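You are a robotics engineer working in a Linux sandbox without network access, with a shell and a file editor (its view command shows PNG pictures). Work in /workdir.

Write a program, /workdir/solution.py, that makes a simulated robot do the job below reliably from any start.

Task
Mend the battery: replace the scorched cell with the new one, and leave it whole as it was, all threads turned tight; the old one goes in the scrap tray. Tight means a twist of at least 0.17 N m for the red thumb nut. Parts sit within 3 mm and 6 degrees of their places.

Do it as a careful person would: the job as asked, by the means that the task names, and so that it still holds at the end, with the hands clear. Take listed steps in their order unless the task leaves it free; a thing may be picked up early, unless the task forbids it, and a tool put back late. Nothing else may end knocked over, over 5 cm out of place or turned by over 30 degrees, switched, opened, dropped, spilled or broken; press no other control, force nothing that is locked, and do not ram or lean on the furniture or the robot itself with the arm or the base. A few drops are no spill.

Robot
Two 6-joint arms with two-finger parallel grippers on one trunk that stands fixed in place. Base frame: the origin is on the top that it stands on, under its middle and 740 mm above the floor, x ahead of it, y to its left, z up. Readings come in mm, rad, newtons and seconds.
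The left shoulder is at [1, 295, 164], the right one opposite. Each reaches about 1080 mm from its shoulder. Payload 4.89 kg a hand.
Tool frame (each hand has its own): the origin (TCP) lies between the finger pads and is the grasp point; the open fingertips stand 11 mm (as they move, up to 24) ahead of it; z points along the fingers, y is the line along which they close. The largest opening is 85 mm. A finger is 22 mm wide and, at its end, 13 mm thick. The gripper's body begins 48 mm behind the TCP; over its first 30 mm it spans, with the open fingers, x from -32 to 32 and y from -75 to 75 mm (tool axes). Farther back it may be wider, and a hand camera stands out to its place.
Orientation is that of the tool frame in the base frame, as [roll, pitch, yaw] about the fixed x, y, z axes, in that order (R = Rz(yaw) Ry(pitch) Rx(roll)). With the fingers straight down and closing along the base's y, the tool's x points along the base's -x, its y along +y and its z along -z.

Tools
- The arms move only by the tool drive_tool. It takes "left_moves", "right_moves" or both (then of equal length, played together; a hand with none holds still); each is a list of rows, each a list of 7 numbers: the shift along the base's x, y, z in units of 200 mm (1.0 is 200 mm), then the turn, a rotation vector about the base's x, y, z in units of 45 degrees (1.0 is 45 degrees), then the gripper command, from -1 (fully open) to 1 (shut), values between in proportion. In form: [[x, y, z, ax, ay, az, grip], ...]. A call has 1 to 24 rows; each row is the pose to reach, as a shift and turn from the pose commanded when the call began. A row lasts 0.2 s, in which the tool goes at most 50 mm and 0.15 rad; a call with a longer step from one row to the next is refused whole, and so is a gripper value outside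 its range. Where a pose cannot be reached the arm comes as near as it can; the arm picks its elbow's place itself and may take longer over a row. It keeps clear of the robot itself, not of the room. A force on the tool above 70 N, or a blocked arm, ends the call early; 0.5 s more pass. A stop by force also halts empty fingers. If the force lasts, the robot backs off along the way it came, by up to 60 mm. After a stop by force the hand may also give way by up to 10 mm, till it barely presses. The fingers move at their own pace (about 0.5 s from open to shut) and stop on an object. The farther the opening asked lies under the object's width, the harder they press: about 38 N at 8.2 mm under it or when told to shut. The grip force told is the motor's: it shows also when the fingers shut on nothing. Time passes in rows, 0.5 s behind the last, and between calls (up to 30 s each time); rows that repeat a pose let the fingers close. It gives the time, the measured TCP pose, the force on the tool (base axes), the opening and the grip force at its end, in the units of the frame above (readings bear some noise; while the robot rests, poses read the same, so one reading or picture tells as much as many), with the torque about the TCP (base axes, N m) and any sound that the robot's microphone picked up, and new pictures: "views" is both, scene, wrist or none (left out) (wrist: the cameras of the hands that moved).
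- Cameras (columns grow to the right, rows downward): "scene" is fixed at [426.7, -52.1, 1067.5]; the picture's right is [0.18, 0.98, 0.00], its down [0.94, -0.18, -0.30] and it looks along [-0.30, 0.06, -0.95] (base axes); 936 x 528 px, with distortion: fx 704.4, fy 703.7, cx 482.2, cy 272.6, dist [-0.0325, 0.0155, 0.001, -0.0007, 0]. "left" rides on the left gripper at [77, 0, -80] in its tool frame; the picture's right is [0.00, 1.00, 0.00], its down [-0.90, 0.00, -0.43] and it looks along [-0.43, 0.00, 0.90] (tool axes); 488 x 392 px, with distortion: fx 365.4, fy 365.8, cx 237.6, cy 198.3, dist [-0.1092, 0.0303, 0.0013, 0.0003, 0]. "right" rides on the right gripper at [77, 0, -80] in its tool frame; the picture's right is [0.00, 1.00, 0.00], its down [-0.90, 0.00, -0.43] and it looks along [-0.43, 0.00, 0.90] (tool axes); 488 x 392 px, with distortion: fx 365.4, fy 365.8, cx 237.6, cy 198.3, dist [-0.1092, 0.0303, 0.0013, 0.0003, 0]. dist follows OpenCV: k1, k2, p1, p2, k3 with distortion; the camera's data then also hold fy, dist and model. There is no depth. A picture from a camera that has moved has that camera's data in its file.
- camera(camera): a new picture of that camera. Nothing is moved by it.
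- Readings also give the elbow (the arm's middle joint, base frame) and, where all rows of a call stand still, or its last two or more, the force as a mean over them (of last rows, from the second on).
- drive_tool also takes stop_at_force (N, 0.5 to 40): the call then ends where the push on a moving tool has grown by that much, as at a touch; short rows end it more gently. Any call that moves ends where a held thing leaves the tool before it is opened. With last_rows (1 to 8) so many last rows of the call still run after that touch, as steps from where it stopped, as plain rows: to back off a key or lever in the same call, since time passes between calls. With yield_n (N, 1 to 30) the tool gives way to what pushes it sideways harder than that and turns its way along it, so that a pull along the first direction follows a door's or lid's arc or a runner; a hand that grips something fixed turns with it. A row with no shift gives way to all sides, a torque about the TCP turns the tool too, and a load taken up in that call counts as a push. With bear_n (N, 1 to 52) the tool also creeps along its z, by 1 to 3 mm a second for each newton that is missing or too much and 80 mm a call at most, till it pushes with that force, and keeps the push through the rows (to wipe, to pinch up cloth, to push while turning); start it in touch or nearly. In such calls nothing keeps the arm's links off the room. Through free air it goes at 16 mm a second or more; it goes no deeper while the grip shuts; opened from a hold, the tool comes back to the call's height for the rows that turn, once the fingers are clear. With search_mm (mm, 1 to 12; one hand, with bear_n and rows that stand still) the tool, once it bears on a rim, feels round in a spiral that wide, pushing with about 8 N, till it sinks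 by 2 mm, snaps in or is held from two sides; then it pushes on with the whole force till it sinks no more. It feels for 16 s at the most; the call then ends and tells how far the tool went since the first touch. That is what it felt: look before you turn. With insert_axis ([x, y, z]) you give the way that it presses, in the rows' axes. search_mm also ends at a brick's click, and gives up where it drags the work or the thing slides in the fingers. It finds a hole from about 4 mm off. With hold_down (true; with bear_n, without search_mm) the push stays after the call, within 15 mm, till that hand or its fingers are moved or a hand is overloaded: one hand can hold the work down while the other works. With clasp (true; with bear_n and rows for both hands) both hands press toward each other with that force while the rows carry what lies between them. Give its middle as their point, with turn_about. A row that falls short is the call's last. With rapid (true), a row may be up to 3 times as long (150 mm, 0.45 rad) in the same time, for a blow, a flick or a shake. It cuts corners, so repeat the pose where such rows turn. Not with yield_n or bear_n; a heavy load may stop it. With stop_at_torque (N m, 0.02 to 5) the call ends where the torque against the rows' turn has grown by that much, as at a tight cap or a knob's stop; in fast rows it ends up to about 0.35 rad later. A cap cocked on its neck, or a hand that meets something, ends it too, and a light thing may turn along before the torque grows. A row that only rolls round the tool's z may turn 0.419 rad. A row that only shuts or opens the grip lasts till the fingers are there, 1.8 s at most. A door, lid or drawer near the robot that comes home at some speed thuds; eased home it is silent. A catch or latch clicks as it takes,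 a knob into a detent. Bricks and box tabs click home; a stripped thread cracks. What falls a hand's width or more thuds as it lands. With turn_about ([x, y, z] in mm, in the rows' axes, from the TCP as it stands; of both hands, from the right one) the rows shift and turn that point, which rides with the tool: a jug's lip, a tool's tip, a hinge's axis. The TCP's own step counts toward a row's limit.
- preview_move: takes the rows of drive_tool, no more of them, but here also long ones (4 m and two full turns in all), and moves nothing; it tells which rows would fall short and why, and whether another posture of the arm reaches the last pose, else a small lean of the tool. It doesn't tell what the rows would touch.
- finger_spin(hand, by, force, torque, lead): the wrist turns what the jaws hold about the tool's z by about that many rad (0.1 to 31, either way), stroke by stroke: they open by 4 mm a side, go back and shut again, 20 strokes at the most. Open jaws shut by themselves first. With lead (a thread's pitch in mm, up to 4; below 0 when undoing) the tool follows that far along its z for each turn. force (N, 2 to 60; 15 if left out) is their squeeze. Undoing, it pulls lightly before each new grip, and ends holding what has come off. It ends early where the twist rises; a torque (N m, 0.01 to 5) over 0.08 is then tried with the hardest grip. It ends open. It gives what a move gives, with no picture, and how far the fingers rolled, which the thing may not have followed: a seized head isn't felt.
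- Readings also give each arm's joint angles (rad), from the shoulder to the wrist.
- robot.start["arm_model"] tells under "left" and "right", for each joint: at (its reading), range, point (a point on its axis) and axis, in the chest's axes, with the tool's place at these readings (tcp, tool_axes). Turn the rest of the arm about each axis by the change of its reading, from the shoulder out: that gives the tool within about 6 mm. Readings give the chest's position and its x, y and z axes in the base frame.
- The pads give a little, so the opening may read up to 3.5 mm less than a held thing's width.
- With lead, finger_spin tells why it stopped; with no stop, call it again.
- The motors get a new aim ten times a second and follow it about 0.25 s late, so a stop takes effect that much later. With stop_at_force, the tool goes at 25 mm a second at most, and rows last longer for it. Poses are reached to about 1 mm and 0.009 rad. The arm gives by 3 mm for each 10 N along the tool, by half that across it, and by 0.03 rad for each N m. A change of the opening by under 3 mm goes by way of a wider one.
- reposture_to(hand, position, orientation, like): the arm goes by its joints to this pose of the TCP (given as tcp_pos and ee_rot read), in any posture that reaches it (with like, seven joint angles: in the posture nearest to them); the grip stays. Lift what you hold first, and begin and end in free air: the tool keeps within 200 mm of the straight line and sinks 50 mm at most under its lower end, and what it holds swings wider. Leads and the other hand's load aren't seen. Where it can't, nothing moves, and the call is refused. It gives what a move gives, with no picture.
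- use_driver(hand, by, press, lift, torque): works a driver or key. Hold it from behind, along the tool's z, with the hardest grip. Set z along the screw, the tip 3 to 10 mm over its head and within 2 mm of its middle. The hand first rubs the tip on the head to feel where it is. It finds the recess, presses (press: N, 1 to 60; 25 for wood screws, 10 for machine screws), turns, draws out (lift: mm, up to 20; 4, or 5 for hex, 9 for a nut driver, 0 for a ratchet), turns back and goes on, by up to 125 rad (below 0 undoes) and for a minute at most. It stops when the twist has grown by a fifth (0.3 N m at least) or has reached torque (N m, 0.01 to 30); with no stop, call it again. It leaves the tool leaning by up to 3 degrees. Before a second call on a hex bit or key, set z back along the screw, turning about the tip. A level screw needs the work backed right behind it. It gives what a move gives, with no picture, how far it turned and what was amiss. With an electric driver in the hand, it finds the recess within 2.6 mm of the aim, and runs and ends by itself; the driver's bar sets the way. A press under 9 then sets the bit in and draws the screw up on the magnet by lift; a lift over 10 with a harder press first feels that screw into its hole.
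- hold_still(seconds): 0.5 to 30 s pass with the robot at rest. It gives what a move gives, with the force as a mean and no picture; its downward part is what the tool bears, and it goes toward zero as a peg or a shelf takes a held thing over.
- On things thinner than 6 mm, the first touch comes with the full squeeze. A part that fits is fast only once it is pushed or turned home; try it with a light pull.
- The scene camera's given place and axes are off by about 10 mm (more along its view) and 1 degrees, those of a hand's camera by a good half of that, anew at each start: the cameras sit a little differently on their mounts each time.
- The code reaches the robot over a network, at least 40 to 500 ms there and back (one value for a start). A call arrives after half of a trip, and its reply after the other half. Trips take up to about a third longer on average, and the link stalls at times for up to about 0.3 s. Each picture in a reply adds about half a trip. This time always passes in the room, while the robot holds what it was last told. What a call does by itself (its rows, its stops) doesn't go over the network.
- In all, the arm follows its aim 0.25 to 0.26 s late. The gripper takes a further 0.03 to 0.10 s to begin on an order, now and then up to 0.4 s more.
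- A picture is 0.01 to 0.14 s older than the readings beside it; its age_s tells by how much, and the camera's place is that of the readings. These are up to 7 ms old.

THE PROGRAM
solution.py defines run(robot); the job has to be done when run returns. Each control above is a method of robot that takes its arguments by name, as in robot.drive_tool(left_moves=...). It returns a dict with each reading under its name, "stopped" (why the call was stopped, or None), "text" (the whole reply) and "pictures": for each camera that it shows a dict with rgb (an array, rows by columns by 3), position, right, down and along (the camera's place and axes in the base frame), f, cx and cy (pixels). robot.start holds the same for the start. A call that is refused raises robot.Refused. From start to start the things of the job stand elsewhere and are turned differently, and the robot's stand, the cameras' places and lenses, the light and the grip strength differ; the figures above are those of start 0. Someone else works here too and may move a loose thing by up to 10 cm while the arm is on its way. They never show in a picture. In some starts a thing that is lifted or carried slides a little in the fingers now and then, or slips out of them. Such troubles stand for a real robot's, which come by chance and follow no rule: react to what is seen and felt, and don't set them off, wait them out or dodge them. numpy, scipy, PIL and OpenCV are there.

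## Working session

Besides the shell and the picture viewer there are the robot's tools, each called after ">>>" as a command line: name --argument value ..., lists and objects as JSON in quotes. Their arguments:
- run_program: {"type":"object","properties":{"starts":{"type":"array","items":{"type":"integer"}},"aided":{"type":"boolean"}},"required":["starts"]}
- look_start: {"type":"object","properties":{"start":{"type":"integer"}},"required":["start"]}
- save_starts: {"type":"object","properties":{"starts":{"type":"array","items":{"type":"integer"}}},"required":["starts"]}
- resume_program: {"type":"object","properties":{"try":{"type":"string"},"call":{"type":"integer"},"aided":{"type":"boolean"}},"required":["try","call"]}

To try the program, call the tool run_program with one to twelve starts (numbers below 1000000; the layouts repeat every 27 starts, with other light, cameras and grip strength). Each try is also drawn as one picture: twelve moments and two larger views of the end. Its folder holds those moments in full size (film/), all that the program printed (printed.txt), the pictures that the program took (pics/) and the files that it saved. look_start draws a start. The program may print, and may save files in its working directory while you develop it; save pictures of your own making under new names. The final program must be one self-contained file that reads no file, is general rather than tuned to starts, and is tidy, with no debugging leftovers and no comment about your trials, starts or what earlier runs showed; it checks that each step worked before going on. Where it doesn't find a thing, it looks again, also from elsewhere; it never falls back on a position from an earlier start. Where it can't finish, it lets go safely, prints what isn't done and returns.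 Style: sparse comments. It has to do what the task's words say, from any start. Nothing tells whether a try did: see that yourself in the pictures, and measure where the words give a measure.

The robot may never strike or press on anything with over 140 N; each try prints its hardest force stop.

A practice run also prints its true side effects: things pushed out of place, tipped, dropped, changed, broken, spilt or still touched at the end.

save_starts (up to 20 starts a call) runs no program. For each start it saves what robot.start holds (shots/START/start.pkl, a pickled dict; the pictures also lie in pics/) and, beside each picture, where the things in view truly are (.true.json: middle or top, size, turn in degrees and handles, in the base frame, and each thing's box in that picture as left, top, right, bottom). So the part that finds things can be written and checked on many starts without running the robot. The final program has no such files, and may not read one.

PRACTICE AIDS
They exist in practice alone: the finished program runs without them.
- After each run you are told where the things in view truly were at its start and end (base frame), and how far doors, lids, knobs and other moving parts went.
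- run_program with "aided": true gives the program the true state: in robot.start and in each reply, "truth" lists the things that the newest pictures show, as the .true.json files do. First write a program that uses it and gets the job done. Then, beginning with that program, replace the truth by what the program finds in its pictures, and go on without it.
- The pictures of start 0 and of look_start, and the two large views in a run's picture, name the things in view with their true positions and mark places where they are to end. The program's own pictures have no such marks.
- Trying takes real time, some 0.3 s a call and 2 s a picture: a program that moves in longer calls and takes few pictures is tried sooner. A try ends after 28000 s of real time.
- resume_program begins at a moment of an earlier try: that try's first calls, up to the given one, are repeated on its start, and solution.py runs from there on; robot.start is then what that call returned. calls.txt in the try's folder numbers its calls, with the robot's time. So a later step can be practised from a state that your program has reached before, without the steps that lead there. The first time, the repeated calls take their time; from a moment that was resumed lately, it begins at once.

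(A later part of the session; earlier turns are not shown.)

```bash
cd /workdir && cat src/e_job.py
```

```text
STROKE = 76.0
RISE_PER_STROKE = STROKE / 360
THREAD_LENGTH = 6.2
NUT_GRIP_HEIGHT, NUT_OPEN, NUT_LIGHT_GRIP = 15.0, 32.5, 20.8
SOCKET_OPEN = 27.0
TIGHT_AIM, TIGHT_AT_SLIP = 0.22, 0.185


def grasp_at(thing, point, r, depth):
    """The tool pose with the point `depth` ahead of the TCP, raised if the fingers would touch down."""
    floor = corners(placed(thing.solids, thing.pose))[:, 2].min()
    return keep_tips_over(Pose(point - depth * r.apply(UP), r), thing.width, floor)


class Job(Hand):
    def __init__(self, robot):
        super().__init__(robot)
        self.socket = self.socket_yaw = None
        self.socket_shift = 0.0

    def by_turn(self, poses):
        return sorted(poses, key=lambda pose: abs(hand_yaw(pose) - hand_yaw(self.arm.pose)) + abs(hand_yaw(pose) + 100))

    def end_grasps(self, thing, leans=(0,), shift=0.0):
        """Grasps on the upper end of a round thing that stands."""
        axis = thing.pose.axis(2) * np.sign(thing.pose.axis(2)[2])
        is_nut = thing in self.scene.nuts
        for lean in leans:
            point = thing.pose.p + axis * (0 if is_nut else 20)
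            depth = NUT_GRIP_HEIGHT if is_nut else 17.5 - lean / 6
            turns = {(yaw, side * lean) for yaw in YAWS for side in (1, -1)}
            grasps = [grasp_at(thing, point, swing(UP, axis) * hand_down(yaw, tilt, yaw), depth) for yaw, tilt in turns]
            yield from self.by_turn(grasp.shifted(grasp.axis(0) * shift) for grasp in grasps)

    def side_grasps(self, thing, leans):
        """Grasps across a round thing that lies, leaning toward its upper end."""
        toward = bearing(thing.pose.axis(2))
        alongs = (0,) if thing in self.scene.nuts else (0, 10, -10, 22, -22)
        for lean, along, side in itertools.product(leans, alongs, (180, 0)):
            grasp = grasp_at(thing, thing.pose.p + along * thing.pose.axis(2), hand_down(toward + side, lean, toward), 12)
            if -272 < hand_yaw(grasp) < 25:
                yield grasp
                if not lean:
                    yield grasp.shifted(UP * 5)

    def handle_grasps(self):
        lid = self.scene.lid
        yaw = self.across_pack() - self.scene.pack.yaw
        return [lid.pose * Pose([0, 0, 30.5], hand_down(yaw + turn)) for turn in (0, 180)]

    def across_pack(self):
        """The hand's yaw at which the fingers close along the pack's x."""
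        return (self.scene.pack.yaw + 90 + 200) % 180 - 200

    def any_grasps(self, thing):
        if abs(thing.pose.axis(2)[2]) > 0.85:
            return list(self.end_grasps(thing, (0, 20, 35, 50)))
        return list(self.side_grasps(thing, (0, 20, -20, 40, -40)))

    def pick_anyhow(self, thing):
        for remedy in (self.shift_left, functools.partial(self.draw_clear, thing)):
            if self.pick(thing, self.any_grasps(thing)):
                return
            remedy()
        raise Trouble(f"the {thing.name} was out of reach")

    def tipping_grasps(self, thing):
        """Grasps, each with the thing's orientation once the hand has swung it toward upright."""
        axis, r = thing.pose.axis(2), thing.pose.r
        if axis[2] < -0.85:
            return [(grasp, nearest_rest(tip_over(-90, bearing(-grasp.axis(2))) * r))
                    for grasp in self.end_grasps(thing, (45,))]
        half = np.degrees(np.arccos(axis[2])) / 2
        return [(grasp, swing(axis, UP) * r) for grasp in self.side_grasps(thing, (half, half - 10, half + 10))]

    def plan(self, thing, moves):
        """The first of the moves, each a grasp and places to put the thing at, that the arm can do; or None."""
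        gap = thing.width + 14
        for grasp, places in moves:
            if self.choose([grasp], thing.width + 9, thing)[0]:
                hold = grasp.inv() * thing.pose
                goal, _ = self.choose(tool_poses(places(), hold, gap), gap, thing)
                if goal:
                    return grasp, goal * hold
        return None

    def tipping_plan(self, thing):
        return self.plan(thing, ((grasp, functools.partial(self.places, thing, r)) for grasp, r in self.tipping_grasps(thing)))

    def tipping_places(self, thing):
        """A few places, not all facing the same way, from which the thing could be tipped."""
        start, found = thing.pose, []
        for pose in self.places(thing, nearest_rest(start.r), range(-180, 180, 45)):
            if len(found) < 4 and all((pose.r * other.r.inv()).magnitude() > 0.1 for other in found):
                thing.pose = pose
                found += [pose] if self.tipping_plan(thing) else []
        thing.pose = start
        return found

    def restage(self, thing):
        """One step toward having a round thing upright at a handy place."""
        plan = None
        if thing.pose.axis(2)[2] < 0.85:
            plan = self.tipping_plan(thing)
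            if not plan:
                places = self.tipping_places(thing)
                plan = self.plan(thing, ((grasp, places.copy) for grasp in self.any_grasps(thing)))
        if plan and self.pick(thing, [plan[0]]):
            self.set_down([plan[1]])
        else:
            self.pick_anyhow(thing)
            self.set_down()

    def make_handy(self, thing):
        for _ in range(5):
            self.find(thing)
            near_left = np.linalg.norm(thing.pose.p - self.left.base) < LEFT_ROOM
            if thing.upright and not near_left and self.choose(
                    self.end_grasps(thing, shift=self.socket_shift), thing.width + 9, thing)[0]:
                return
            self.restage(thing)
        raise Trouble(f"the {thing.name} could not be stood upright")

    def take_upright(self, thing, shift=0.0):
        self.make_handy(thing)
        if not self.pick(thing, list(self.end_grasps(thing, shift=shift))):
            raise Trouble(f"the {thing.name} is out of reach")

    def strokes(self, direction, grip, rise):
        """Twice: open, roll back, grip and turn. The stroke is short, to keep off the lid's handle."""
        pose, steps = self.arm.pose, []
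        for _ in range(2):
            steps += [(pose.spun(-direction * STROKE * f), NUT_OPEN) for f in (0, 0.3, 0.6, 0.9, 1)]
            steps.append((steps[-1][0], grip))
            pose = pose.shifted(UP * rise)
            steps += [(pose.spun(-direction * STROKE * f), grip) for f in (0.75, 0.5, 0.25, 0, 0)]
        self.arm.play(steps)

    def nut_grasp(self, seat, height, direction):
        """The hand's pose on a nut at the end of a stroke."""
        return Pose(seat.p + UP * (height + NUT_GRIP_HEIGHT), hand_down(self.across_pack() + direction * STROKE / 2))

    def unscrew(self, nut, seat):
        height = float(np.clip(nut.pose.p[2] - seat.p[2], 0, THREAD_LENGTH))
        if not self.reach_round(nut, [self.nut_grasp(seat, height, 1)], [NUT_OPEN]):
            raise Trouble("the nut is out of reach")
        for _ in range(6):
            for _ in range(max(2, round((THREAD_LENGTH - height) / RISE_PER_STROKE / 2) + 1)):
                rise = RISE_PER_STROKE * (height < THREAD_LENGTH)
                self.strokes(1, SHUT, rise)
                height += 2 * rise
            if abs(self.arm.gap - nut.width) > 4:
                break
            if self.draw_up(nut, Pose([0, 0, NUT_GRIP_HEIGHT], FLIP), 16):
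                return
        self.arm.set_gap(NUT_OPEN)
        raise Trouble("the nut does not come off")

    def run_down(self, seat):
        """Turn the nut on with a grip so light that it slips once the nut bears."""
        start = self.nut_grasp(seat, THREAD_LENGTH, -1)
        self.arm.move(start)
        self.arm.settle(start)
        for _ in range(round(THREAD_LENGTH / RISE_PER_STROKE / 2)):
            self.strokes(-1, NUT_LIGHT_GRIP, -RISE_PER_STROKE)
            if self.arm.gap < NUT_LIGHT_GRIP + 1.2:
                break
        self.arm.set_gap(NUT_OPEN)

    def tighten(self, nut, seat):
        """Turn on in small steps with the hardest grip, till the nut holds enough twist."""
        start, peaks = self.nut_grasp(seat, 0, 1), [0.0]
        while len(peaks) < 9 and peaks[-1] < TIGHT_AIM and min(peaks[-2:]) < TIGHT_AT_SLIP:
            self.arm.move(start)
            self.arm.settle(start)
            self.grip(nut)
            twists, turned, peak = [0.0] * 4, 0.0, 0.0
            while turned < STROKE - 3 and peak < TIGHT_AIM:
                step = min(4.0 if max(twists[-2:]) > 0.06 else 8.0, STROKE - turned)
                self.arm.move(self.arm.pose.spun(-step), turn_step=8.5)
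                twists.append(self.arm.read("wrist_torque")[2])
                turned, peak = turned + step, max(peak, np.mean(twists[-4:]))
            self.arm.set_gap(NUT_OPEN)
            peaks.append(peak)
        if peaks[-1] < TIGHT_AT_SLIP:
            raise Trouble("the nut does not become tight")
        print(f"The nut holds {peaks[-1]:.2f} N m.")

    def is_on(self, thing, seat, height):
        offset = thing.pose.p - seat.p
        return np.linalg.norm(offset * FLAT) < 3.5 and abs(offset[2]) < height and thing.pose.axis(2)[2] > 0.97

    def survey(self, again):
        scene, views = self.scene, []
        self.park_left(LEFT_AHEAD)
        scene.lid.pose = scene.pack = None
        for lookout in LOOKOUTS[::-1] if again else LOOKOUTS:
            if (len(views) < 2 or not scene.lid.pose) and (view := self.look_out(lookout)):
                views.append(view)
                sighting = scene.sight(scene.lid, view)
                scene.lid.pose = scene.lid.pose or (sighting and sighting[1])
        if not scene.lid.pose:
            raise Trouble("the pack was not found")
        for yaw in (0, -70, -140):
            if self.travel([Pose(scene.lid.pose.p + UP * rise, hand_down(yaw)) for rise in (95, 140)]):
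                views.append(self.look())
        scene.calibrate(self.eye, views)
        for thing in (scene.tray, scene.stand, scene.new):
            sightings = [sighting for view in views if (sighting := scene.sight(thing, view))]
            thing.pose = max(sightings, key=lambda sighting: sighting[0])[1] if sightings else None
        for view in views:
            scene.note_bare(view)
        for _, spot in scene.free_spots(scene.lid, scene.lid.pose.r, scene.pack.p, self.keep_off)[:1]:
            scene.kept_for_lid = placed(scene.lid.solids, spot)

    def get_new_cell_ready(self, again):
        self.make_handy(self.scene.new)

    def take_nut_off(self, index, again):
        nut, seat = self.scene.nuts[index], self.scene.pack * NUT_SEATS[index]
        if again:
            self.find(nut)
        if self.is_on(nut, seat, 12):
            self.unscrew(nut, seat)
        elif self.scene.over_pack(nut.pose.p, 10):
            self.pick_anyhow(nut)
        else:
            return
        self.set_down()

    def take_lid_off(self, again):
        lid = self.scene.lid
        if again:
            self.find(lid)
            if not self.scene.over_pack(lid.pose.p, 75):
                return
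        if not self.pick(lid, self.handle_grasps(), rise=28):
            raise Trouble("the lid's handle is out of reach")
        self.set_down(self.places(lid, self.scene.pack.r, (0, 90, -90)))

    def inspect_cells(self, again):
        scene, views = self.scene, []
        for yaw in (-30, -120) if again else (-60, 0):
            if self.travel([Pose(scene.pack.p + UP * z, hand_down(yaw)) for z in (160, 200)]):
                views.append(self.look())
        if not views:
            raise Trouble("the cells cannot be seen")
        self.socket = scene.pack * scene.pick_out_scorched(views)
        obstacles = scene.obstacles(scene.old)

        def merit(choice):
            room = self.clearance(self.socket_grasp(*choice), SOCKET_OPEN, obstacles)
            return min(room, 3) - 0.1 * abs(choice[1]) - 0.005 * abs(choice[0] + 100)

        self.socket_yaw, self.socket_shift = max(itertools.product(range(-250, 1, 5), (0, -2, 2, -4, 4)), key=merit)

    def socket_grasp(self, yaw, shift):
        return Pose(self.socket.p + 37.5 * UP + shift * heading(yaw), hand_down(yaw))

    def in_tray(self):
        return np.all(np.abs(self.scene.tray.pose.to_local(self.scene.old.pose.p)) < (44, 59, 45))

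    def tray_spots(self):
        """Poses of the held cell in the tray: in the middle if the arm can, else off it or leaning."""
        old, tray, now = self.scene.old, self.scene.tray, self.arm.pose * self.hold
        lies = abs(now.axis(2)[2]) < 0.85
        spins = [bearing(tray.pose.axis(1)) - bearing(now.axis(2)) + turn for turn in (0, 180)] if lies else [
            yaw - hand_yaw(self.arm.pose) for yaw in (-90, -30, -150)]
        offsets = sorted(itertools.product((0, -20, 20), (0, -20, 20)), key=lambda xy: abs(xy[0]) + abs(xy[1]))
        for lean, offset, spin in itertools.product((0, 12, 24), offsets[:5] if lies else offsets, spins):
            r = tip_over(lean, bearing(HUB - tray.pose.p) + 35) * about_z(spin) * now.r
            yield Pose(tray.pose.to_world([*offset, 0]) * FLAT + UP * (4 + old.rest_height(r)), r)

    def scrap_old_cell(self, again):
        old, tray = self.scene.old, self.scene.tray
        self.travel([Pose(HUB + 200 * UP, hand_down(-45))])
        self.park_left(LEFT_OUT)
        self.find(tray)
        if again and self.socket_holds(old):
            old.pose = self.socket
        elif again:
            self.find(old)
        if self.in_tray():
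            return
        if self.is_on(old, self.socket, 10):
            old.pose = self.socket
            grasp = self.socket_grasp(self.socket_yaw, self.socket_shift)
            if not self.pick(old, [grasp], [SOCKET_OPEN], rise=24, confirm=False):
                raise Trouble("the scorched cell is out of reach")
        else:
            self.pick_anyhow(old)
        goal = self.carry_over(self.tray_spots(), old.width + 12)
        self.confirm(tray)
        self.lower(goal, old.width + 12)
        if self.measure(old) and not self.in_tray():
            raise Trouble("the scorched cell is not in the tray")

    def socket_holds(self, cell):
        if not self.travel([Pose(self.socket.p + UP * 105, hand_down(yaw)) for yaw in (0, -30, -60, -90)]):
            raise Trouble("the socket cannot be seen")
        view = self.look()
        green, ring = view.share("green", [CELL_TOP.at(self.socket)]), view.share("red", [CELL_RING.at(self.socket)])
        return (green > 0.25) == (cell is self.scene.new) and (ring > 0.25) == self.scene.plus_up

    def put_new_cell_in(self, again):
        new = self.scene.new
        if not (again and self.socket_holds(new)):
            self.take_upright(new, self.socket_shift)
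            self.insert([self.standing(self.socket, self.socket_yaw)], 16, SOCKET_OPEN)
            if not self.socket_holds(new):
                raise Trouble("the new cell does not sit in its socket")
        new.pose = self.socket

    def put_lid_on(self, again):
        lid, seat = self.scene.lid, self.scene.pack * LID_SEAT
        self.find(lid)
        if not self.lid_is_on():
            if not self.pick(lid, self.handle_grasps(), rise=28 if self.scene.over_pack(lid.pose.p) else 8):
                self.shift_left()
                raise Trouble("the lid's handle is out of reach")
            self.insert([seat], 24, lid.width + 16)
            if not (self.measure(lid) and self.lid_is_on()):
                raise Trouble("the lid does not sit on the pack")

    def lid_is_on(self):
        lid = self.scene.lid
        return self.is_on(lid, self.scene.pack * LID_SEAT, 2.5) and lid.pose.axis(0) @ self.scene.pack.axis(0) > 0.99

    def seat_of(self, index):
        return self.scene.pack * NUT_SEATS[index]

    def put_nut_on(self, index, again):
        nut, seat = self.scene.nuts[index], self.seat_of(index)
        if again:
            self.find(nut)
            if self.is_on(nut, seat, 2):
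                return self.retighten(index, False)
            if self.is_on(nut, seat, 12):
                self.unscrew(nut, seat)
                self.set_down()
        self.take_upright(nut)
        on_thread = seat.shifted(UP * THREAD_LENGTH)
        self.insert([self.standing(on_thread, self.across_pack() + STROKE / 2)], 11, NUT_OPEN)
        self.run_down(seat)
        nut.pose = seat
        if not (self.measure(nut) and self.is_on(nut, seat, 2)):
            raise Trouble("the nut has not run down")
        self.retighten(index, False)

    def retighten(self, index, again):
        nut, seat = self.scene.nuts[index], self.seat_of(index)
        nut.pose = seat
        if not self.reach_round(nut, [self.nut_grasp(seat, 0, 1)], [NUT_OPEN], confirm=False):
            raise Trouble("the nut is out of reach")
        self.tighten(nut, seat)

    def withdraw(self, again):
        if not self.travel([Pose(HUB + [40, -60, 300], hand_down(-90))]):
            raise Trouble("the hand cannot withdraw")

    def steps(self):
        partial = functools.partial
        return [("find the pack", self.survey),
                ("get the new cell ready", self.get_new_cell_ready),
                ("take the first nut off", partial(self.take_nut_off, 0)),
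                ("take the second nut off", partial(self.take_nut_off, 1)),
                ("take the lid off", self.take_lid_off),
                ("find the scorched cell", self.inspect_cells),
                ("put the scorched cell in the scrap tray", self.scrap_old_cell),
                ("put the new cell in", self.put_new_cell_in),
                ("put the lid on", self.put_lid_on),
                ("screw the first nut tight", partial(self.put_nut_on, 0)),
                ("screw the second nut tight", partial(self.put_nut_on, 1)),
                ("check the first nut again", partial(self.retighten, 0)),
                ("withdraw the hand", self.withdraw)]

    def attempt(self, step):
        for count in range(9):
            try:
                if count:
                    self.recover()
                return step(count > 0)
            except Trouble as trouble:
                print(f"Trouble: {trouble}.")
        raise GiveUp("the step failed again and again")

    def put_straight_down(self):
        if self.held:
            self.arm.feel(-self.arm.pose.p[2], step=4.0)
            self.release(self.held.width + 9)

    def let_go(self):
        self.arm.calls = 0
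        for action in (self.recover, self.put_straight_down, functools.partial(self.withdraw, False)):
            try:
                action()
            except (Trouble, GiveUp) as trouble:
                print(f"Trouble: {trouble}.")


def run(robot):
    job = Job(robot)
    steps = job.steps()
    for index, (name, step) in enumerate(steps):
        try:
            job.attempt(step)
        except GiveUp as reason:
            job.let_go()
            print(f"Stopped, as {reason}. Not done: {'; '.join(name for name, _ in steps[index:])}.")
            return
        print(f"Done: {name}.")
```

>>> run_program --starts '[30,31,32,33,34,35]' --aided true

```text
start 30: the program ran to its end; ended at 919 s after 678 calls; force stops 0; side effects: none; picture: runs/024_start30/film.png
truly, at the start (base frame, mm): green cell middle [154.0, -128.0, 45.0], turned 90.0 degrees; green cell middle [154.0, -104.0, 45.0], turned 90.0 degrees; green cell middle [154.0, -80.0, 45.0], turned 90.0 degrees; green cell middle [154.0, -56.0, 45.0], turned 90.0 degrees; new cell middle [278.0, -4.0, 33.0], turned 171.0 degrees; green cell middle [106.0, -56.0, 45.0], turned 90.0 degrees; green cell middle [106.0, -32.0, 45.0], turned 90.0 degrees; orange pack lid middle [130.0, -80.0, 91.0], turned 90.0 degrees; red thumb nut middle [130.0, -120.0, 92.0], turned 90.0 degrees; red thumb nut middle [130.0, -40.0, 92.0], turned 90.0 degrees; scorched cell middle [154.0, -32.0, 45.0], turned 90.0 degrees; scrap tray top [60.0, 149.0, 4.0], turned 69.0 degrees
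truly, at the end (base frame, mm): green cell middle [154.0, -128.0, 45.0], turned 90.0 degrees; green cell middle [154.0, -104.0, 45.0], turned 90.0 degrees; green cell middle [153.0, -80.0, 45.0], turned 90.0 degrees; green cell middle [153.0, -55.0, 45.0], turned 90.0 degrees; new cell middle [145.0, 70.0, 33.0], turned -2.0 degrees; green cell middle [105.0, -31.0, 45.0], turned 91.0 degrees; orange pack lid middle [129.0, -80.0, 91.0], turned 90.0 degrees; red thumb nut middle [135.0, 2.0, 18.0], turned 0.0 degrees; red thumb nut middle [129.0, -40.0, 92.0], turned 90.0 degrees; scorched cell middle [153.0, -31.0, 45.0], turned 90.0 degrees; scrap tray middle [59.0, 150.0, 15.0], turned 69.0 degrees; cell holder middle [129.0, -80.0, 54.0], turned 90.0 degrees; battery pack leaflet middle [-169.0, -211.0, 133.0], turned 88.0 degrees
Done: find the pack.
Done: get the new cell ready.
Done: take the first nut off.
DROPPED nut [140.1  79.4  80. ]
Done: drop.
DROPPED nut [140.8  79.9  80. ]
Trouble: the nut was out of reach.
Trouble: the nut was out of reach.
Trouble: the nut was out of reach.
Done: drop.
Done: drop.
Done: drop.
Done: drop.
DROPPED new cell [145.1  69.3  80. ]
Done: drop.
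DROPPED new cell [144.8  70.3  80. ]
Done: drop.

start 31: the program crashed; ended at 1102 s after 620 calls; force stops 0; side effects: bp nut0 is still touched; picture: runs/024_start31/film.png
truly, at the start (base frame, mm): green cell middle [104.0, -178.0, 45.0], turned 90.0 degrees; green cell middle [104.0, -154.0, 45.0], turned 90.0 degrees; green cell middle [104.0, -130.0, 45.0], turned 90.0 degrees; green cell middle [104.0, -106.0, 45.0], turned 90.0 degrees; new cell middle [153.0, -193.0, 39.0], turned 57.0 degrees; green cell middle [56.0, -106.0, 45.0], turned 90.0 degrees; green cell middle [56.0, -82.0, 45.0], turned 90.0 degrees; orange pack lid middle [80.0, -130.0, 91.0], turned 90.0 degrees; red thumb nut middle [80.0, -170.0, 92.0], turned 90.0 degrees; red thumb nut middle [80.0, -90.0, 92.0], turned 90.0 degrees; scorched cell middle [104.0, -82.0, 45.0], turned 90.0 degrees; scrap tray top [14.0, 138.0, 4.0], turned 92.0 degrees
truly, at the end (base frame, mm): green cell middle [103.0, -178.0, 45.0], turned 89.0 degrees; green cell middle [103.0, -154.0, 45.0], turned 90.0 degrees; green cell middle [103.0, -129.0, 45.0], turned 90.0 degrees; green cell middle [103.0, -105.0, 45.0], turned 90.0 degrees; new cell middle [153.0, -193.0, 39.0], turned 57.0 degrees; orange pack lid middle [79.0, -129.0, 91.0], turned 90.0 degrees; red thumb nut middle [160.0, -10.0, 36.0], turned -175.0 degrees; scorched cell middle [103.0, -81.0, 45.0], turned 90.0 degrees; scrap tray top [14.0, 138.0, 4.0], turned 92.0 degrees; cell holder middle [79.0, -129.0, 54.0], turned 90.0 degrees; scrap tray middle [14.0, 138.0, 15.0], turned 92.0 degrees; green sample tube middle [195.0, 413.0, 42.0], turned 90.0 degrees; battery pack leaflet middle [-209.0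, -231.0, 133.0], turned 80.0 degrees
Done: find the pack.
Done: get the new cell ready.
Done: take the first nut off.
DROPPED nut [159.7  -3.9  80. ]
Trouble: the nut was out of reach.
Trouble: the nut was out of reach.
Done: drop.
DROPPED nut [159.9  -5.4  80. ]
Trouble: the held thing has slipped.
Done: drop.
DROPPED nut [161.3  -4.7  80. ]
Trouble: the nut was out of reach.
Done: drop.
DROPPED nut [161.   -3.6  80. ]
dev time budget

start 32: the program crashed; ended at 1105 s after 909 calls; force stops 0; side effects: bp nut0 on the floor; bp cell4 is still touched; picture: runs/024_start32/film.png
truly, at the start (base frame, mm): green cell middle [154.0, -128.0, 45.0], turned 90.0 degrees; green cell middle [154.0, -104.0, 45.0], turned 90.0 degrees; green cell middle [154.0, -80.0, 45.0], turned 90.0 degrees; green cell middle [154.0, -56.0, 45.0], turned 90.0 degrees; new cell middle [203.0, -44.0, 39.0], turned -31.0 degrees; green cell middle [106.0, -56.0, 45.0], turned 90.0 degrees; green cell middle [106.0, -32.0, 45.0], turned 90.0 degrees; orange pack lid middle [130.0, -80.0, 91.0], turned 90.0 degrees; red thumb nut middle [130.0, -120.0, 92.0], turned 90.0 degrees; red thumb nut middle [130.0, -40.0, 92.0], turned 90.0 degrees; scorched cell middle [154.0, -32.0, 45.0], turned 90.0 degrees; scrap tray top [10.0, 146.0, 4.0], turned 103.0 degrees
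truly, at the end (base frame, mm): green cell middle [154.0, -129.0, 45.0], turned 90.0 degrees; green cell middle [154.0, -105.0, 45.0], turned 90.0 degrees; green cell middle [154.0, -81.0, 45.0], turned 90.0 degrees; green cell middle [155.0, -57.0, 45.0], turned 90.0 degrees; new cell middle [142.0, 80.0, 34.0], turned 141.0 degrees; green cell middle [107.0, -32.0, 45.0], turned 89.0 degrees; orange pack lid middle [131.0, -81.0, 91.0], turned 90.0 degrees; red thumb nut middle [131.0, -41.0, 92.0], turned 90.0 degrees; scorched cell middle [155.0, -32.0, 45.0], turned 90.0 degrees; scrap tray top [10.0, 146.0, 4.0], turned 103.0 degrees; scrap tray middle [10.0, 146.0, 15.0], turned 103.0 degrees; cell holder middle [131.0, -81.0, 54.0], turned 90.0 degrees; battery pack leaflet middle [-192.0, -198.0, 133.0], turned 97.0 degrees
Done: find the pack.
Done: get the new cell ready.
Done: take the first nut off.
DROPPED nut [150.2  60.9  80. ]
Trouble: the nut is not where it was.
Done: drop.
DROPPED nut [149.8  63.2  80. ]
Done: drop.
DROPPED nut [148.8  60.   80. ]
Trouble: the nut was not found.
Trouble: the nut was not found.
Trouble: the nut was not found.
Done: drop.
Done: drop.
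Done: drop.
DROPPED new cell [137.2  80.1  80. ]
Done: drop.
DROPPED new cell [139.6  80.5  80. ]
dev time budget

start 33: the program ran to its end; ended at 805 s after 629 calls; force stops 0; side effects: none; picture: runs/024_start33/film.png
truly, at the start (base frame, mm): green cell middle [154.0, -28.0, 45.0], turned 90.0 degrees; green cell middle [154.0, -4.0, 45.0], turned 90.0 degrees; green cell middle [154.0, 20.0, 45.0], turned 90.0 degrees; green cell middle [154.0, 44.0, 45.0], turned 90.0 degrees; new cell middle [173.0, 284.0, 33.0], turned 153.0 degrees; green cell middle [106.0, -28.0, 45.0], turned 90.0 degrees; orange pack lid middle [130.0, 20.0, 91.0], turned 90.0 degrees; red thumb nut middle [130.0, -20.0, 92.0], turned 90.0 degrees; red thumb nut middle [130.0, 60.0, 92.0], turned 90.0 degrees; scorched cell middle [154.0, 68.0, 45.0], turned 90.0 degrees; scrap tray top [11.0, 225.0, 4.0], turned 104.0 degrees; purple sample tube middle [245.0, 619.0, 42.0], turned 90.0 degrees; green sample tube middle [245.0, 563.0, 42.0], turned 90.0 degrees; red sample tube middle [245.0, 675.0, 42.0], turned 90.0 degrees; blue sample tube middle [245.0, 731.0, 42.0], turned 90.0 degrees; yellow sample tube middle [245.0, 787.0, 42.0], turned 90.0 degrees
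truly, at the end (base frame, mm): green cell middle [153.0, -29.0, 45.0], turned 90.0 degrees; green cell middle [154.0, -5.0, 45.0], turned 90.0 degrees; green cell middle [154.0, 19.0, 45.0], turned 90.0 degrees; green cell middle [154.0, 43.0, 45.0], turned 90.0 degrees; green cell middle [105.0, -29.0, 45.0], turned 90.0 degrees; orange pack lid middle [129.0, 19.0, 91.0], turned 90.0 degrees; red thumb nut middle [-64.0, -73.0, 13.0], turned -22.0 degrees; red thumb nut middle [130.0, 59.0, 92.0], turned 90.0 degrees; scorched cell middle [153.0, 68.0, 45.0], turned 90.0 degrees; cell holder middle [129.0, 19.0, 54.0], turned 90.0 degrees
Done: find the pack.
Done: get the new cell ready.
Done: take the first nut off.
DROPPED nut [ 131.1 -109.5   80. ]
Trouble: the nut was out of reach.
Trouble: the nut was out of reach.
Trouble: the nut was out of reach.
Done: drop.
Done: drop.
Done: drop.
Done: drop.
Done: drop.
DROPPED new cell [ 125.5 -108.3   80. ]
Trouble: the new cell was not found.
Trouble: the new cell was not found.
Trouble: the new cell was not found.
Stopped, as x. Not done: drop; drop.

start 34: the program ran to its end; ended at 772 s after 494 calls; force stops 0; side effects: none; picture: runs/024_start34/film.png
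truly, at the start (base frame, mm): green cell middle [154.0, -128.0, 45.0], turned 90.0 degrees; green cell middle [154.0, -104.0, 45.0], turned 90.0 degrees; green cell middle [154.0, -80.0, 45.0], turned 90.0 degrees; green cell middle [154.0, -56.0, 45.0], turned 90.0 degrees; new cell middle [238.0, -108.0, 9.0], turned 86.0 degrees; green cell middle [106.0, -56.0, 45.0], turned 90.0 degrees; green cell middle [106.0, -32.0, 45.0], turned 90.0 degrees; orange pack lid middle [130.0, -80.0, 91.0], turned 90.0 degrees; red thumb nut middle [130.0, -120.0, 92.0], turned 90.0 degrees; red thumb nut middle [130.0, -40.0, 92.0], turned 90.0 degrees; scorched cell middle [154.0, -32.0, 45.0], turned 90.0 degrees
truly, at the end (base frame, mm): green cell middle [154.0, -129.0, 45.0], turned 90.0 degrees; green cell middle [154.0, -105.0, 45.0], turned 90.0 degrees; green cell middle [153.0, -80.0, 45.0], turned 90.0 degrees; green cell middle [153.0, -56.0, 45.0], turned 90.0 degrees; new cell middle [140.0, 108.0, 9.0], turned 120.0 degrees; green cell middle [105.0, -56.0, 45.0], turned 90.0 degrees; green cell middle [105.0, -32.0, 45.0], turned 90.0 degrees; orange pack lid middle [129.0, -80.0, 91.0], turned 90.0 degrees; red thumb nut middle [129.0, -40.0, 92.0], turned 90.0 degrees; scorched cell middle [153.0, -32.0, 45.0], turned 90.0 degrees; scrap tray top [106.0, 176.0, 4.0], turned 118.0 degrees; cell holder middle [129.0, -80.0, 54.0], turned 90.0 degrees; scrap tray middle [106.0, 176.0, 15.0], turned 118.0 degrees
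Done: find the pack.
Done: get the new cell ready.
Done: take the first nut off.
DROPPED nut [149.9  59.9  80. ]
Trouble: the nut was not found.
Trouble: the nut was not found.
Trouble: the nut was not found.
Done: drop.
Done: drop.
Done: drop.
Done: drop.
Done: drop.
DROPPED new cell [144.1  69.6  80. ]
Trouble: the new cell was out of reach.
Trouble: the new cell was out of reach.
Trouble: the new cell was out of reach.
Stopped, as x. Not done: drop; drop.

start 35: the program ran to its end; ended at 1033 s after 727 calls; force stops 0; side effects: none; picture: runs/024_start35/film.png
truly, at the start (base frame, mm): green cell middle [104.0, -178.0, 45.0], turned 90.0 degrees; green cell middle [104.0, -154.0, 45.0], turned 90.0 degrees; green cell middle [104.0, -130.0, 45.0], turned 90.0 degrees; green cell middle [104.0, -106.0, 45.0], turned 90.0 degrees; new cell middle [193.0, -223.0, 9.0], turned 92.0 degrees; orange pack lid middle [80.0, -130.0, 91.0], turned 90.0 degrees; red thumb nut middle [80.0, -170.0, 92.0], turned 90.0 degrees; red thumb nut middle [80.0, -90.0, 92.0], turned 90.0 degrees; scorched cell middle [104.0, -82.0, 45.0], turned 90.0 degrees; scrap tray top [107.0, 141.0, 4.0], turned 109.0 degrees
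truly, at the end (base frame, mm): new cell middle [196.0, -20.0, 33.0], turned -8.0 degrees; orange pack lid middle [80.0, -130.0, 91.0], turned 90.0 degrees; red thumb nut middle [239.0, 21.0, 8.0], turned 104.0 degrees; scorched cell middle [103.0, -82.0, 45.0], turned 91.0 degrees; scrap tray top [107.0, 141.0, 4.0], turned 109.0 degrees; cell holder middle [80.0, -130.0, 54.0], turned 90.0 degrees; scrap tray middle [107.0, 141.0, 15.0], turned 109.0 degrees; battery pack leaflet middle [-217.0, -140.0, 133.0], turned 85.0 degrees; green sample tube middle [195.0, 413.0, 42.0], turned 90.0 degrees
Done: find the pack.
Done: get the new cell ready.
Done: take the first nut off.
DROPPED nut [162.1  -5.8  80. ]
Trouble: the nut was out of reach.
Trouble: the nut was out of reach.
Trouble: the nut was out of reach.
Done: drop.
Done: drop.
Done: drop.
Done: drop.
Done: drop.
DROPPED new cell [160.5  -4.2  80. ]
Trouble: the new cell could not be stood upright.
Done: drop.
DROPPED new cell [160.7  -5.1  80. ]
Done: drop.
```

```bash
cd /workdir && cat lg.sh && cat dev.py && for s in 30 35; do echo == $s; grep -n -E "#####|locate|draw_clear" runs/024_start$s/log.txt | cut -c1-230 | sed -n 1,60p; done
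```

```text
#!/bin/bash
# lg.sh run_start from to [width]
sed -n "$2,$3p" runs/$1/log.txt | sed -e "s/{'camera': 'right'}.*//" -e "s/stopped in row \([0-9]*\) (right hand): the force on the tool changed by as much as was asked.*/STOP\1/" -e "s/'stop_at_force'/saf/" -e "s/ r drive//" -e "s/  */ /g" -e "s/\[ /[/g" -e "s/z\[-\?0\. -\?0\. 1\.\]//g" -e "s/'//g" | cut -c1-${4:-200}
import pickle, numpy as np, cv2, time, glob
from PIL import Image
np.set_printoptions(linewidth=200,suppress=True,precision=2)
G={}
for f in sorted(glob.glob('/workdir/src/[a-y]_*.py')): exec(compile(open(f).read(),f,'exec'),G)
globals().update({k:v for k,v in G.items() if not k.startswith('__')})
def views(s,run='013'):
    out,T=pickle.load(open(f'/workdir/runs/{run}_start{s}/data.pkl','rb')); eye=None; V={}
    for p in out:
        if p['cam']!='right': continue
        tool=Pose(p['tcp'],Rot.from_euler('xyz',p['rot'])); eye=eye or Eye(p,tool)
        v=View(eye,p,tool,p['gap']); v.pic=p; V[p['tag']]=v
    return eye,V,T
def draw(v,solids=(),pats=(),k=2):
    im=cv2.cvtColor(np.dstack([(v.hue+20*(v.saturation-.5))%360,v.saturation,v.value]),cv2.COLOR_HSV2RGB); im=np.clip(im*255*1.3,0,255).astype(np.uint8)
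    im[~v.open]=im[~v.open]//2+np.uint8([0,0,50])
    im=cv2.resize(im,None,fx=k,fy=k,interpolation=cv2.INTER_LINEAR)
    for s in solids:
        h=cv2.convexHull(np.round(((v.project(s.corners)+0.5)*k-0.5)*8).astype(np.int32)); cv2.polylines(im,[h],True,(0,255,255),1,cv2.LINE_AA,3)
    for p in pats:
        for x,y in p.edge: cv2.circle(im,(int((x+.5)*k),int((y+.5)*k)),1,(255,255,0),-1)
    return im
def sheet(ims,cols,out='/workdir/v/t.png',sc=1):
    while len(ims)%cols: ims.append(np.zeros_like(ims[0]))
    im=np.vstack([np.hstack(ims[i:i+cols]) for i in range(0,len(ims),cols)])
    if sc!=1: im=cv2.resize(im,None,fx=sc,fy=sc,interpolation=cv2.INTER_AREA)
    Image.fromarray(im).save(out)
def runviews(run, mount=None):
    """Views of a dev run, by call number of the log."""
    meta=pickle.load(open(f'/workdir/runs/{run}/meta.pkl','rb')); fs=[f for f in sorted(glob.glob(f'/workdir/runs/{run}/pics/*_right.png'),key=lambda f:int(f.split('/')[-1].split('_')[0])) if '/000_' not in f]
    eye=None; V={}
    for p,f in zip(meta,fs[-len(meta):]):
        p['rgb']=np.array(Image.open(f).convert('RGB')); tool=Pose(p['tcp'],Rot.from_euler('xyz',p['rot'])); eye=eye or Eye(p,tool)
        v=View(eye,p,tool,p['gap']); v.pic=p; v.file=f; V[p['n']]=v
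    if 'mount' in meta[-1]: eye.mount=Pose(meta[-1]['mount'][0],Rot.from_rotvec(meta[-1]['mount'][1]))
    return eye,V
def scene_at(v):
    sc=Scene(); p=v.pic
    for t,q in zip(sc.things,p.get('poses',[])): t.pose=q and Pose(q[0],Rot.from_rotvec(q[1]))
    sc.pack=p.get('pack') and Pose(p['pack'][0],Rot.from_rotvec(p['pack'][1]))
    return sc
import io
class FakeRobot:
    class Refused(Exception): pass
def load_state(run,k):
    import glob
    f=glob.glob(f'/workdir/runs/{run}/state_{k}_*.pkl')[0]
    u=pickle.Unpickler(open(f,'rb')); rob=FakeRobot(); reply={}
    u.persistent_load=lambda s: rob if s=='robot' else reply if s=='reply' else G[s]
    job=Job.__new__(Job); job.__dict__.update(u.load())
    reply.update(right_tcp_pos=[230,-20,200],right_ee_rot=hand_down(-90).as_euler('xyz'),right_finger_gap=85)
    job.arm.can_follow=lambda poses: True
    return job
def why(job,tool,gap,obst):
    arm=arm_points(tool,job.arm.base)
    if arm is None: return 'unreach'
    pts=tool.to_world(hand_points(gap)); low=pts[pts[:,2]<max(135,pts[:,2].min()+1)]
    r={'elbow':job.elbow_room(tool),'table':pts[:,2].min(),'back':pts[:,0].min()+110,'wrist':arm[:,2].min()-75}
    for i,s in enumerate(obst):
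        d=s.distance(pts); r[f'{i}{s.pose.p.round()}@{tool.to_local(pts[d.argmin()]).round()}']=d.min()
        r[f'w{i}']=s.distance(arm).min()-(28 if s in TRUNK else 70)
    return {k:round(v,1) for k,v in r.items() if v<=1}
== 30
32:  25.4 ##### Done: find the pack.
39:  35.1    > locate ('new cell', True, '[277.6  -3.6  32.5] z[0. 0. 1.] yaw 30', 'TRUE', [([278.0, -4.0, 33.0], 171.0, 0)])
40:  35.1 ##### Done: get the new cell ready.
73: 171.3 ##### Done: take the first nut off.
81: 179.7    > locate ('nut', True, '[140.3  79.6  11. ] z[0. 0. 1.] yaw 0', 'TRUE', [([140.0, 80.0, 8.0], 60.0, 0), ([129.0, -40.0, 92.0], 90.0, 0)])
96: 202.1 ##### DROPPED nut [140.1  79.4  80. ]
103: 209.2    > locate ('nut', True, '[135.6  82.2   5. ] z[ 0. -0. -1.] yaw 0', 'TRUE', [([136.0, 82.0, 8.0], 132.0, 180), ([129.0, -40.0, 92.0], 90.0, 0)])
132: 258.1    > locate ('nut', True, '[145.3  59.   12. ] z[-0.78 -0.63  0.  ] yaw 63', 'TRUE', [([148.0, 61.0, 13.0], -47.0, 90), ([129.0, -40.0, 92.0], 90.0, 0)])
179: 319.3    > locate ('nut', True, '[151.2  44.7  12. ] z[0.07 1.   0.  ] yaw -45', 'TRUE', [([151.0, 42.0, 13.0], 176.0, 90), ([129.0, -40.0, 92.0], 90.0, 0)])
207: 368.8    > locate ('nut', True, '[162.2  54.5  12.7] z[0.37 0.43 0.82] yaw -16', 'TRUE', [([161.0, 54.0, 10.0], -59.0, 37), ([129.0, -40.0, 92.0], 90.0, 0)])
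234: 412.1    > locate ('nut', True, '[154.8  49.5  11. ] z[0. 0. 1.] yaw 0', 'TRUE', [([155.0, 49.0, 8.0], -145.0, 0), ([129.0, -40.0, 92.0], 90.0, 0)])
235: 412.1 ##### Done: drop.
241: 419.8    > locate ('nut', True, '[154.7  49.1  11. ] z[0. 0. 1.] yaw 0', 'TRUE', [([155.0, 49.0, 8.0], -145.0, 0), ([129.0, -40.0, 92.0], 90.0, 0)])
258: 444.9 ##### DROPPED nut [140.8  79.9  80. ]
266: 454.4    > locate ('nut', True, '[136.1  -1.5  18. ] z[ 0.01 -1.    0.  ] yaw -45', 'TRUE', [([136.0, 2.0, 19.0], 0.0, 90), ([129.0, -40.0, 92.0], 90.0, 0)])
289: 499.8    > draw_clear ('nut', '[164.4  26.8  18. ] z[ 0.01 -1.    0.  ] yaw -45')
290: 499.8 ##### Trouble: the nut was out of reach.
299: 512.8    > locate ('nut', True, '[135.5  -1.2  18. ] z[ 0.69 -0.73  0.  ] yaw 43', 'TRUE', [([135.0, 2.0, 18.0], 0.0, 90), ([129.0, -40.0, 92.0], 90.0, 0)])
318: 557.6    > draw_clear ('nut', '[155.5  33.4  18. ] z[ 0.69 -0.73  0.  ] yaw 43')
319: 557.6 ##### Trouble: the nut was out of reach.
328: 569.5    > locate ('nut', True, '[135.3  -1.7  18. ] z[-0.04 -1.    0.  ] yaw 135', 'TRUE', [([135.0, 2.0, 18.0], 0.0, 90), ([129.0, -40.0, 92.0], 90.0, 0)])
356: 614.6    > draw_clear ('nut', '[163.5  26.6  18. ] z[-0.04 -1.    0.  ] yaw 135')
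357: 614.6 ##### Trouble: the nut was out of reach.
358: 614.6 ##### Done: drop.
359: 614.6 ##### Done: drop.
360: 614.6 ##### Done: drop.
361: 614.6 ##### Done: drop.
369: 623.8    > locate ('new cell', True, '[277.7  -3.4  32.5] z[0. 0. 1.] yaw 30', 'TRUE', [([278.0, -4.0, 33.0], 171.0, 0)])
382: 642.5 ##### DROPPED new cell [145.1  69.3  80. ]
389: 649.1    > locate ('new cell', True, '[143.7 127.4   9. ] z[0.38 0.93 0.  ] yaw 90', 'TRUE', [([143.0, 127.0, 9.0], -22.0, 90)])
444: 715.5    > locate ('new cell', True, '[150.   79.9   9. ] z[-0.39  0.92  0.  ] yaw 135', 'TRUE', [([150.0, 80.0, 9.0], -157.0, 90)])
473: 762.0    > locate ('new cell', True, '[146.3  69.6  32.5] z[0. 0. 1.] yaw 90', 'TRUE', [([146.0, 69.0, 33.0], -19.0, 0)])
474: 762.0 ##### Done: drop.
480: 767.6    > locate ('new cell', True, '[146.4  69.7  32.5] z[0. 0. 1.] yaw 0', 'TRUE', [([146.0, 69.0, 33.0], -19.0, 0)])
498: 789.8 ##### DROPPED new cell [144.8  70.3  80. ]
505: 795.7    > locate ('new cell', True, '[170.4 115.7   9. ] z[-0.03  1.    0.  ] yaw 135', 'TRUE', [([170.0, 115.0, 9.0], -178.0, 90)])
567: 861.7    > locate ('new cell', True, '[150.3  79.4   9. ] z[-0.02  1.    0.  ] yaw 0', 'TRUE', [([150.0, 79.0, 9.0], -178.0, 90)])
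620: 917.9    > locate ('new cell', True, '[145.2  69.6  32.5] z[0. 0. 1.] yaw 29', 'TRUE', [([145.0, 70.0, 33.0], -2.0, 0)])
621: 917.9 ##### Done: drop.
== 35
32:  26.4 ##### Done: find the pack.
39:  35.8    > locate ('new cell', True, '[ 193.5 -222.4    9. ] z[1.   0.04 0.  ] yaw 22', 'TRUE', [([193.0, -223.0, 9.0], 92.0, 90)])
69:  90.4    > locate ('new cell', True, '[194.7 -19.8  32.5] z[0. 0. 1.] yaw 59', 'TRUE', [([194.0, -20.0, 33.0], -60.0, 0)])
70:  90.4 ##### Done: get the new cell ready.
105: 229.4 ##### Done: take the first nut off.
113: 239.4    > locate ('nut', True, '[220.1  19.7  11. ] z[0. 0. 1.] yaw 0', 'TRUE', [([220.0, 20.0, 8.0], 88.0, 0), ([79.0, -90.0, 92.0], 91.0, 0)])
132: 266.2 ##### DROPPED nut [162.1  -5.8  80. ]
139: 273.5    > locate ('nut', True, '[171.1 -26.4   5. ] z[ 0. -0. -1.] yaw 0', 'TRUE', [([171.0, -26.0, 8.0], -114.0, 180), ([79.0, -90.0, 92.0], 91.0, 0)])
163: 332.7    > locate ('nut', True, '[220.1  20.5   5. ] z[ 0. -0. -1.] yaw 0', 'TRUE', [([220.0, 21.0, 8.0], -114.0, 180), ([79.0, -90.0, 92.0], 91.0, 0)])
192: 385.5    > locate ('nut', True, '[213.1  17.1  12. ] z[-0.85  0.52  0.  ] yaw 58', 'TRUE', [([216.0, 16.0, 13.0], -119.0, 90), ([79.0, -90.0, 92.0], 91.0, 0)])
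202: 429.3    > draw_clear ('nut', '[227.3  31.3  12. ] z[-0.85  0.52  0.  ] yaw 58')
203: 429.3 ##### Trouble: the nut was out of reach.
212: 440.0    > locate ('nut', True, '[205.6   5.1  12. ] z[-0.81  0.58  0.  ] yaw 54', 'TRUE', [([207.0, 4.0, 13.0], 57.0, 90), ([79.0, -90.0, 92.0], 91.0, 0)])
222: 482.5    > draw_clear ('nut', '[222.9  15.1  12. ] z[-0.81  0.58  0.  ] yaw 54')
223: 482.5 ##### Trouble: the nut was out of reach.
232: 494.1    > locate ('nut', True, '[208.5   8.4  12. ] z[-0.68  0.73 -0.  ] yaw 43', 'TRUE', [([210.0, 7.0, 12.0], 45.0, 90), ([79.0, -90.0, 92.0], 91.0, 0)])
250: 537.5    > draw_clear ('nut', '[227.8  13.6  12. ] z[-0.68  0.73 -0.  ] yaw 43')
251: 537.5 ##### Trouble: the nut was out of reach.
252: 537.5 ##### Done: drop.
253: 537.5 ##### Done: drop.
254: 537.5 ##### Done: drop.
255: 537.5 ##### Done: drop.
256: 537.5 ##### Done: drop.
264: 546.8    > locate ('new cell', True, '[197.3 -20.1  32.5] z[0. 0. 1.] yaw 18', 'TRUE', [([197.0, -20.0, 33.0], -63.0, 0)])
281: 568.8 ##### DROPPED new cell [160.5  -4.2  80. ]
288: 574.5    > locate ('new cell', True, '[87.8 50.2  9. ] z[-0.98 -0.2  -0.  ] yaw 39', 'TRUE', [([88.0, 50.0, 9.0], 101.0, 90)])
319: 627.5    > locate ('new cell', True, '[197.  -11.8  19.3] z[-0.92 -0.19 -0.33] yaw -3', 'TRUE', [([197.0, -12.0, 18.0], 127.0, 108)])
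349: 675.3    > locate ('new cell', True, '[199.1 -11.1  19.5] z[-0.92 -0.22 -0.34] yaw 72', 'TRUE', [([200.0, -11.0, 19.0], 127.0, 109)])
379: 723.7    > locate ('new cell', True, '[198.9 -12.8  19.8] z[-0.91 -0.2  -0.35] yaw -26', 'TRUE', [([199.0, -13.0, 19.0], 129.0, 109)])
415: 784.0    > locate ('new cell', True, '[ 188.4 -206.     9. ] z[-1.    0.09  0.  ] yaw -165', 'TRUE', [([189.0, -206.0, 9.0], -95.0, 90)])
494: 834.4 ##### Trouble: the new cell could not be stood upright.
503: 846.6    > locate ('new cell', True, '[210.3  -8.9   9. ] z[-1.    0.08  0.  ] yaw -153', 'TRUE', [([210.0, -9.0, 9.0], -95.0, 90)])
533: 895.0    > locate ('new cell', True, '[195.6 -20.5  32.5] z[0. 0. 1.] yaw 60', 'TRUE', [([195.0, -21.0, 33.0], -51.0, 0)])
534: 895.0 ##### Done: drop.
540: 901.6    > locate ('new cell', True, '[195.5 -20.7  32.5] z[0. 0. 1.] yaw 180', 'TRUE', [([195.0, -21.0, 33.0], -51.0, 0)])
558: 925.3 ##### DROPPED new cell [160.7  -5.1  80. ]
565: 932.5    > locate ('new cell', True, '[147.1 -42.8  15. ] z[-0.09 -1.   -0.  ] yaw 130', 'TRUE', [([147.0, -43.0, 15.0], -6.0, 90)])
609: 983.6    > locate ('new cell', True, '[161.   -4.9   9.1] z[ 1.   -0.09  0.  ] yaw 23', 'TRUE', [([161.0, -5.0, 9.0], 85.0, 90)])
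639:1032.0    > locate ('new cell', True, '[196.1 -19.8  32.5] z[-0.  0.  1.] yaw -65', 'TRUE', [([196.0, -20.0, 33.0], -8.0, 0)])
640:1032.0 ##### Done: drop.
```

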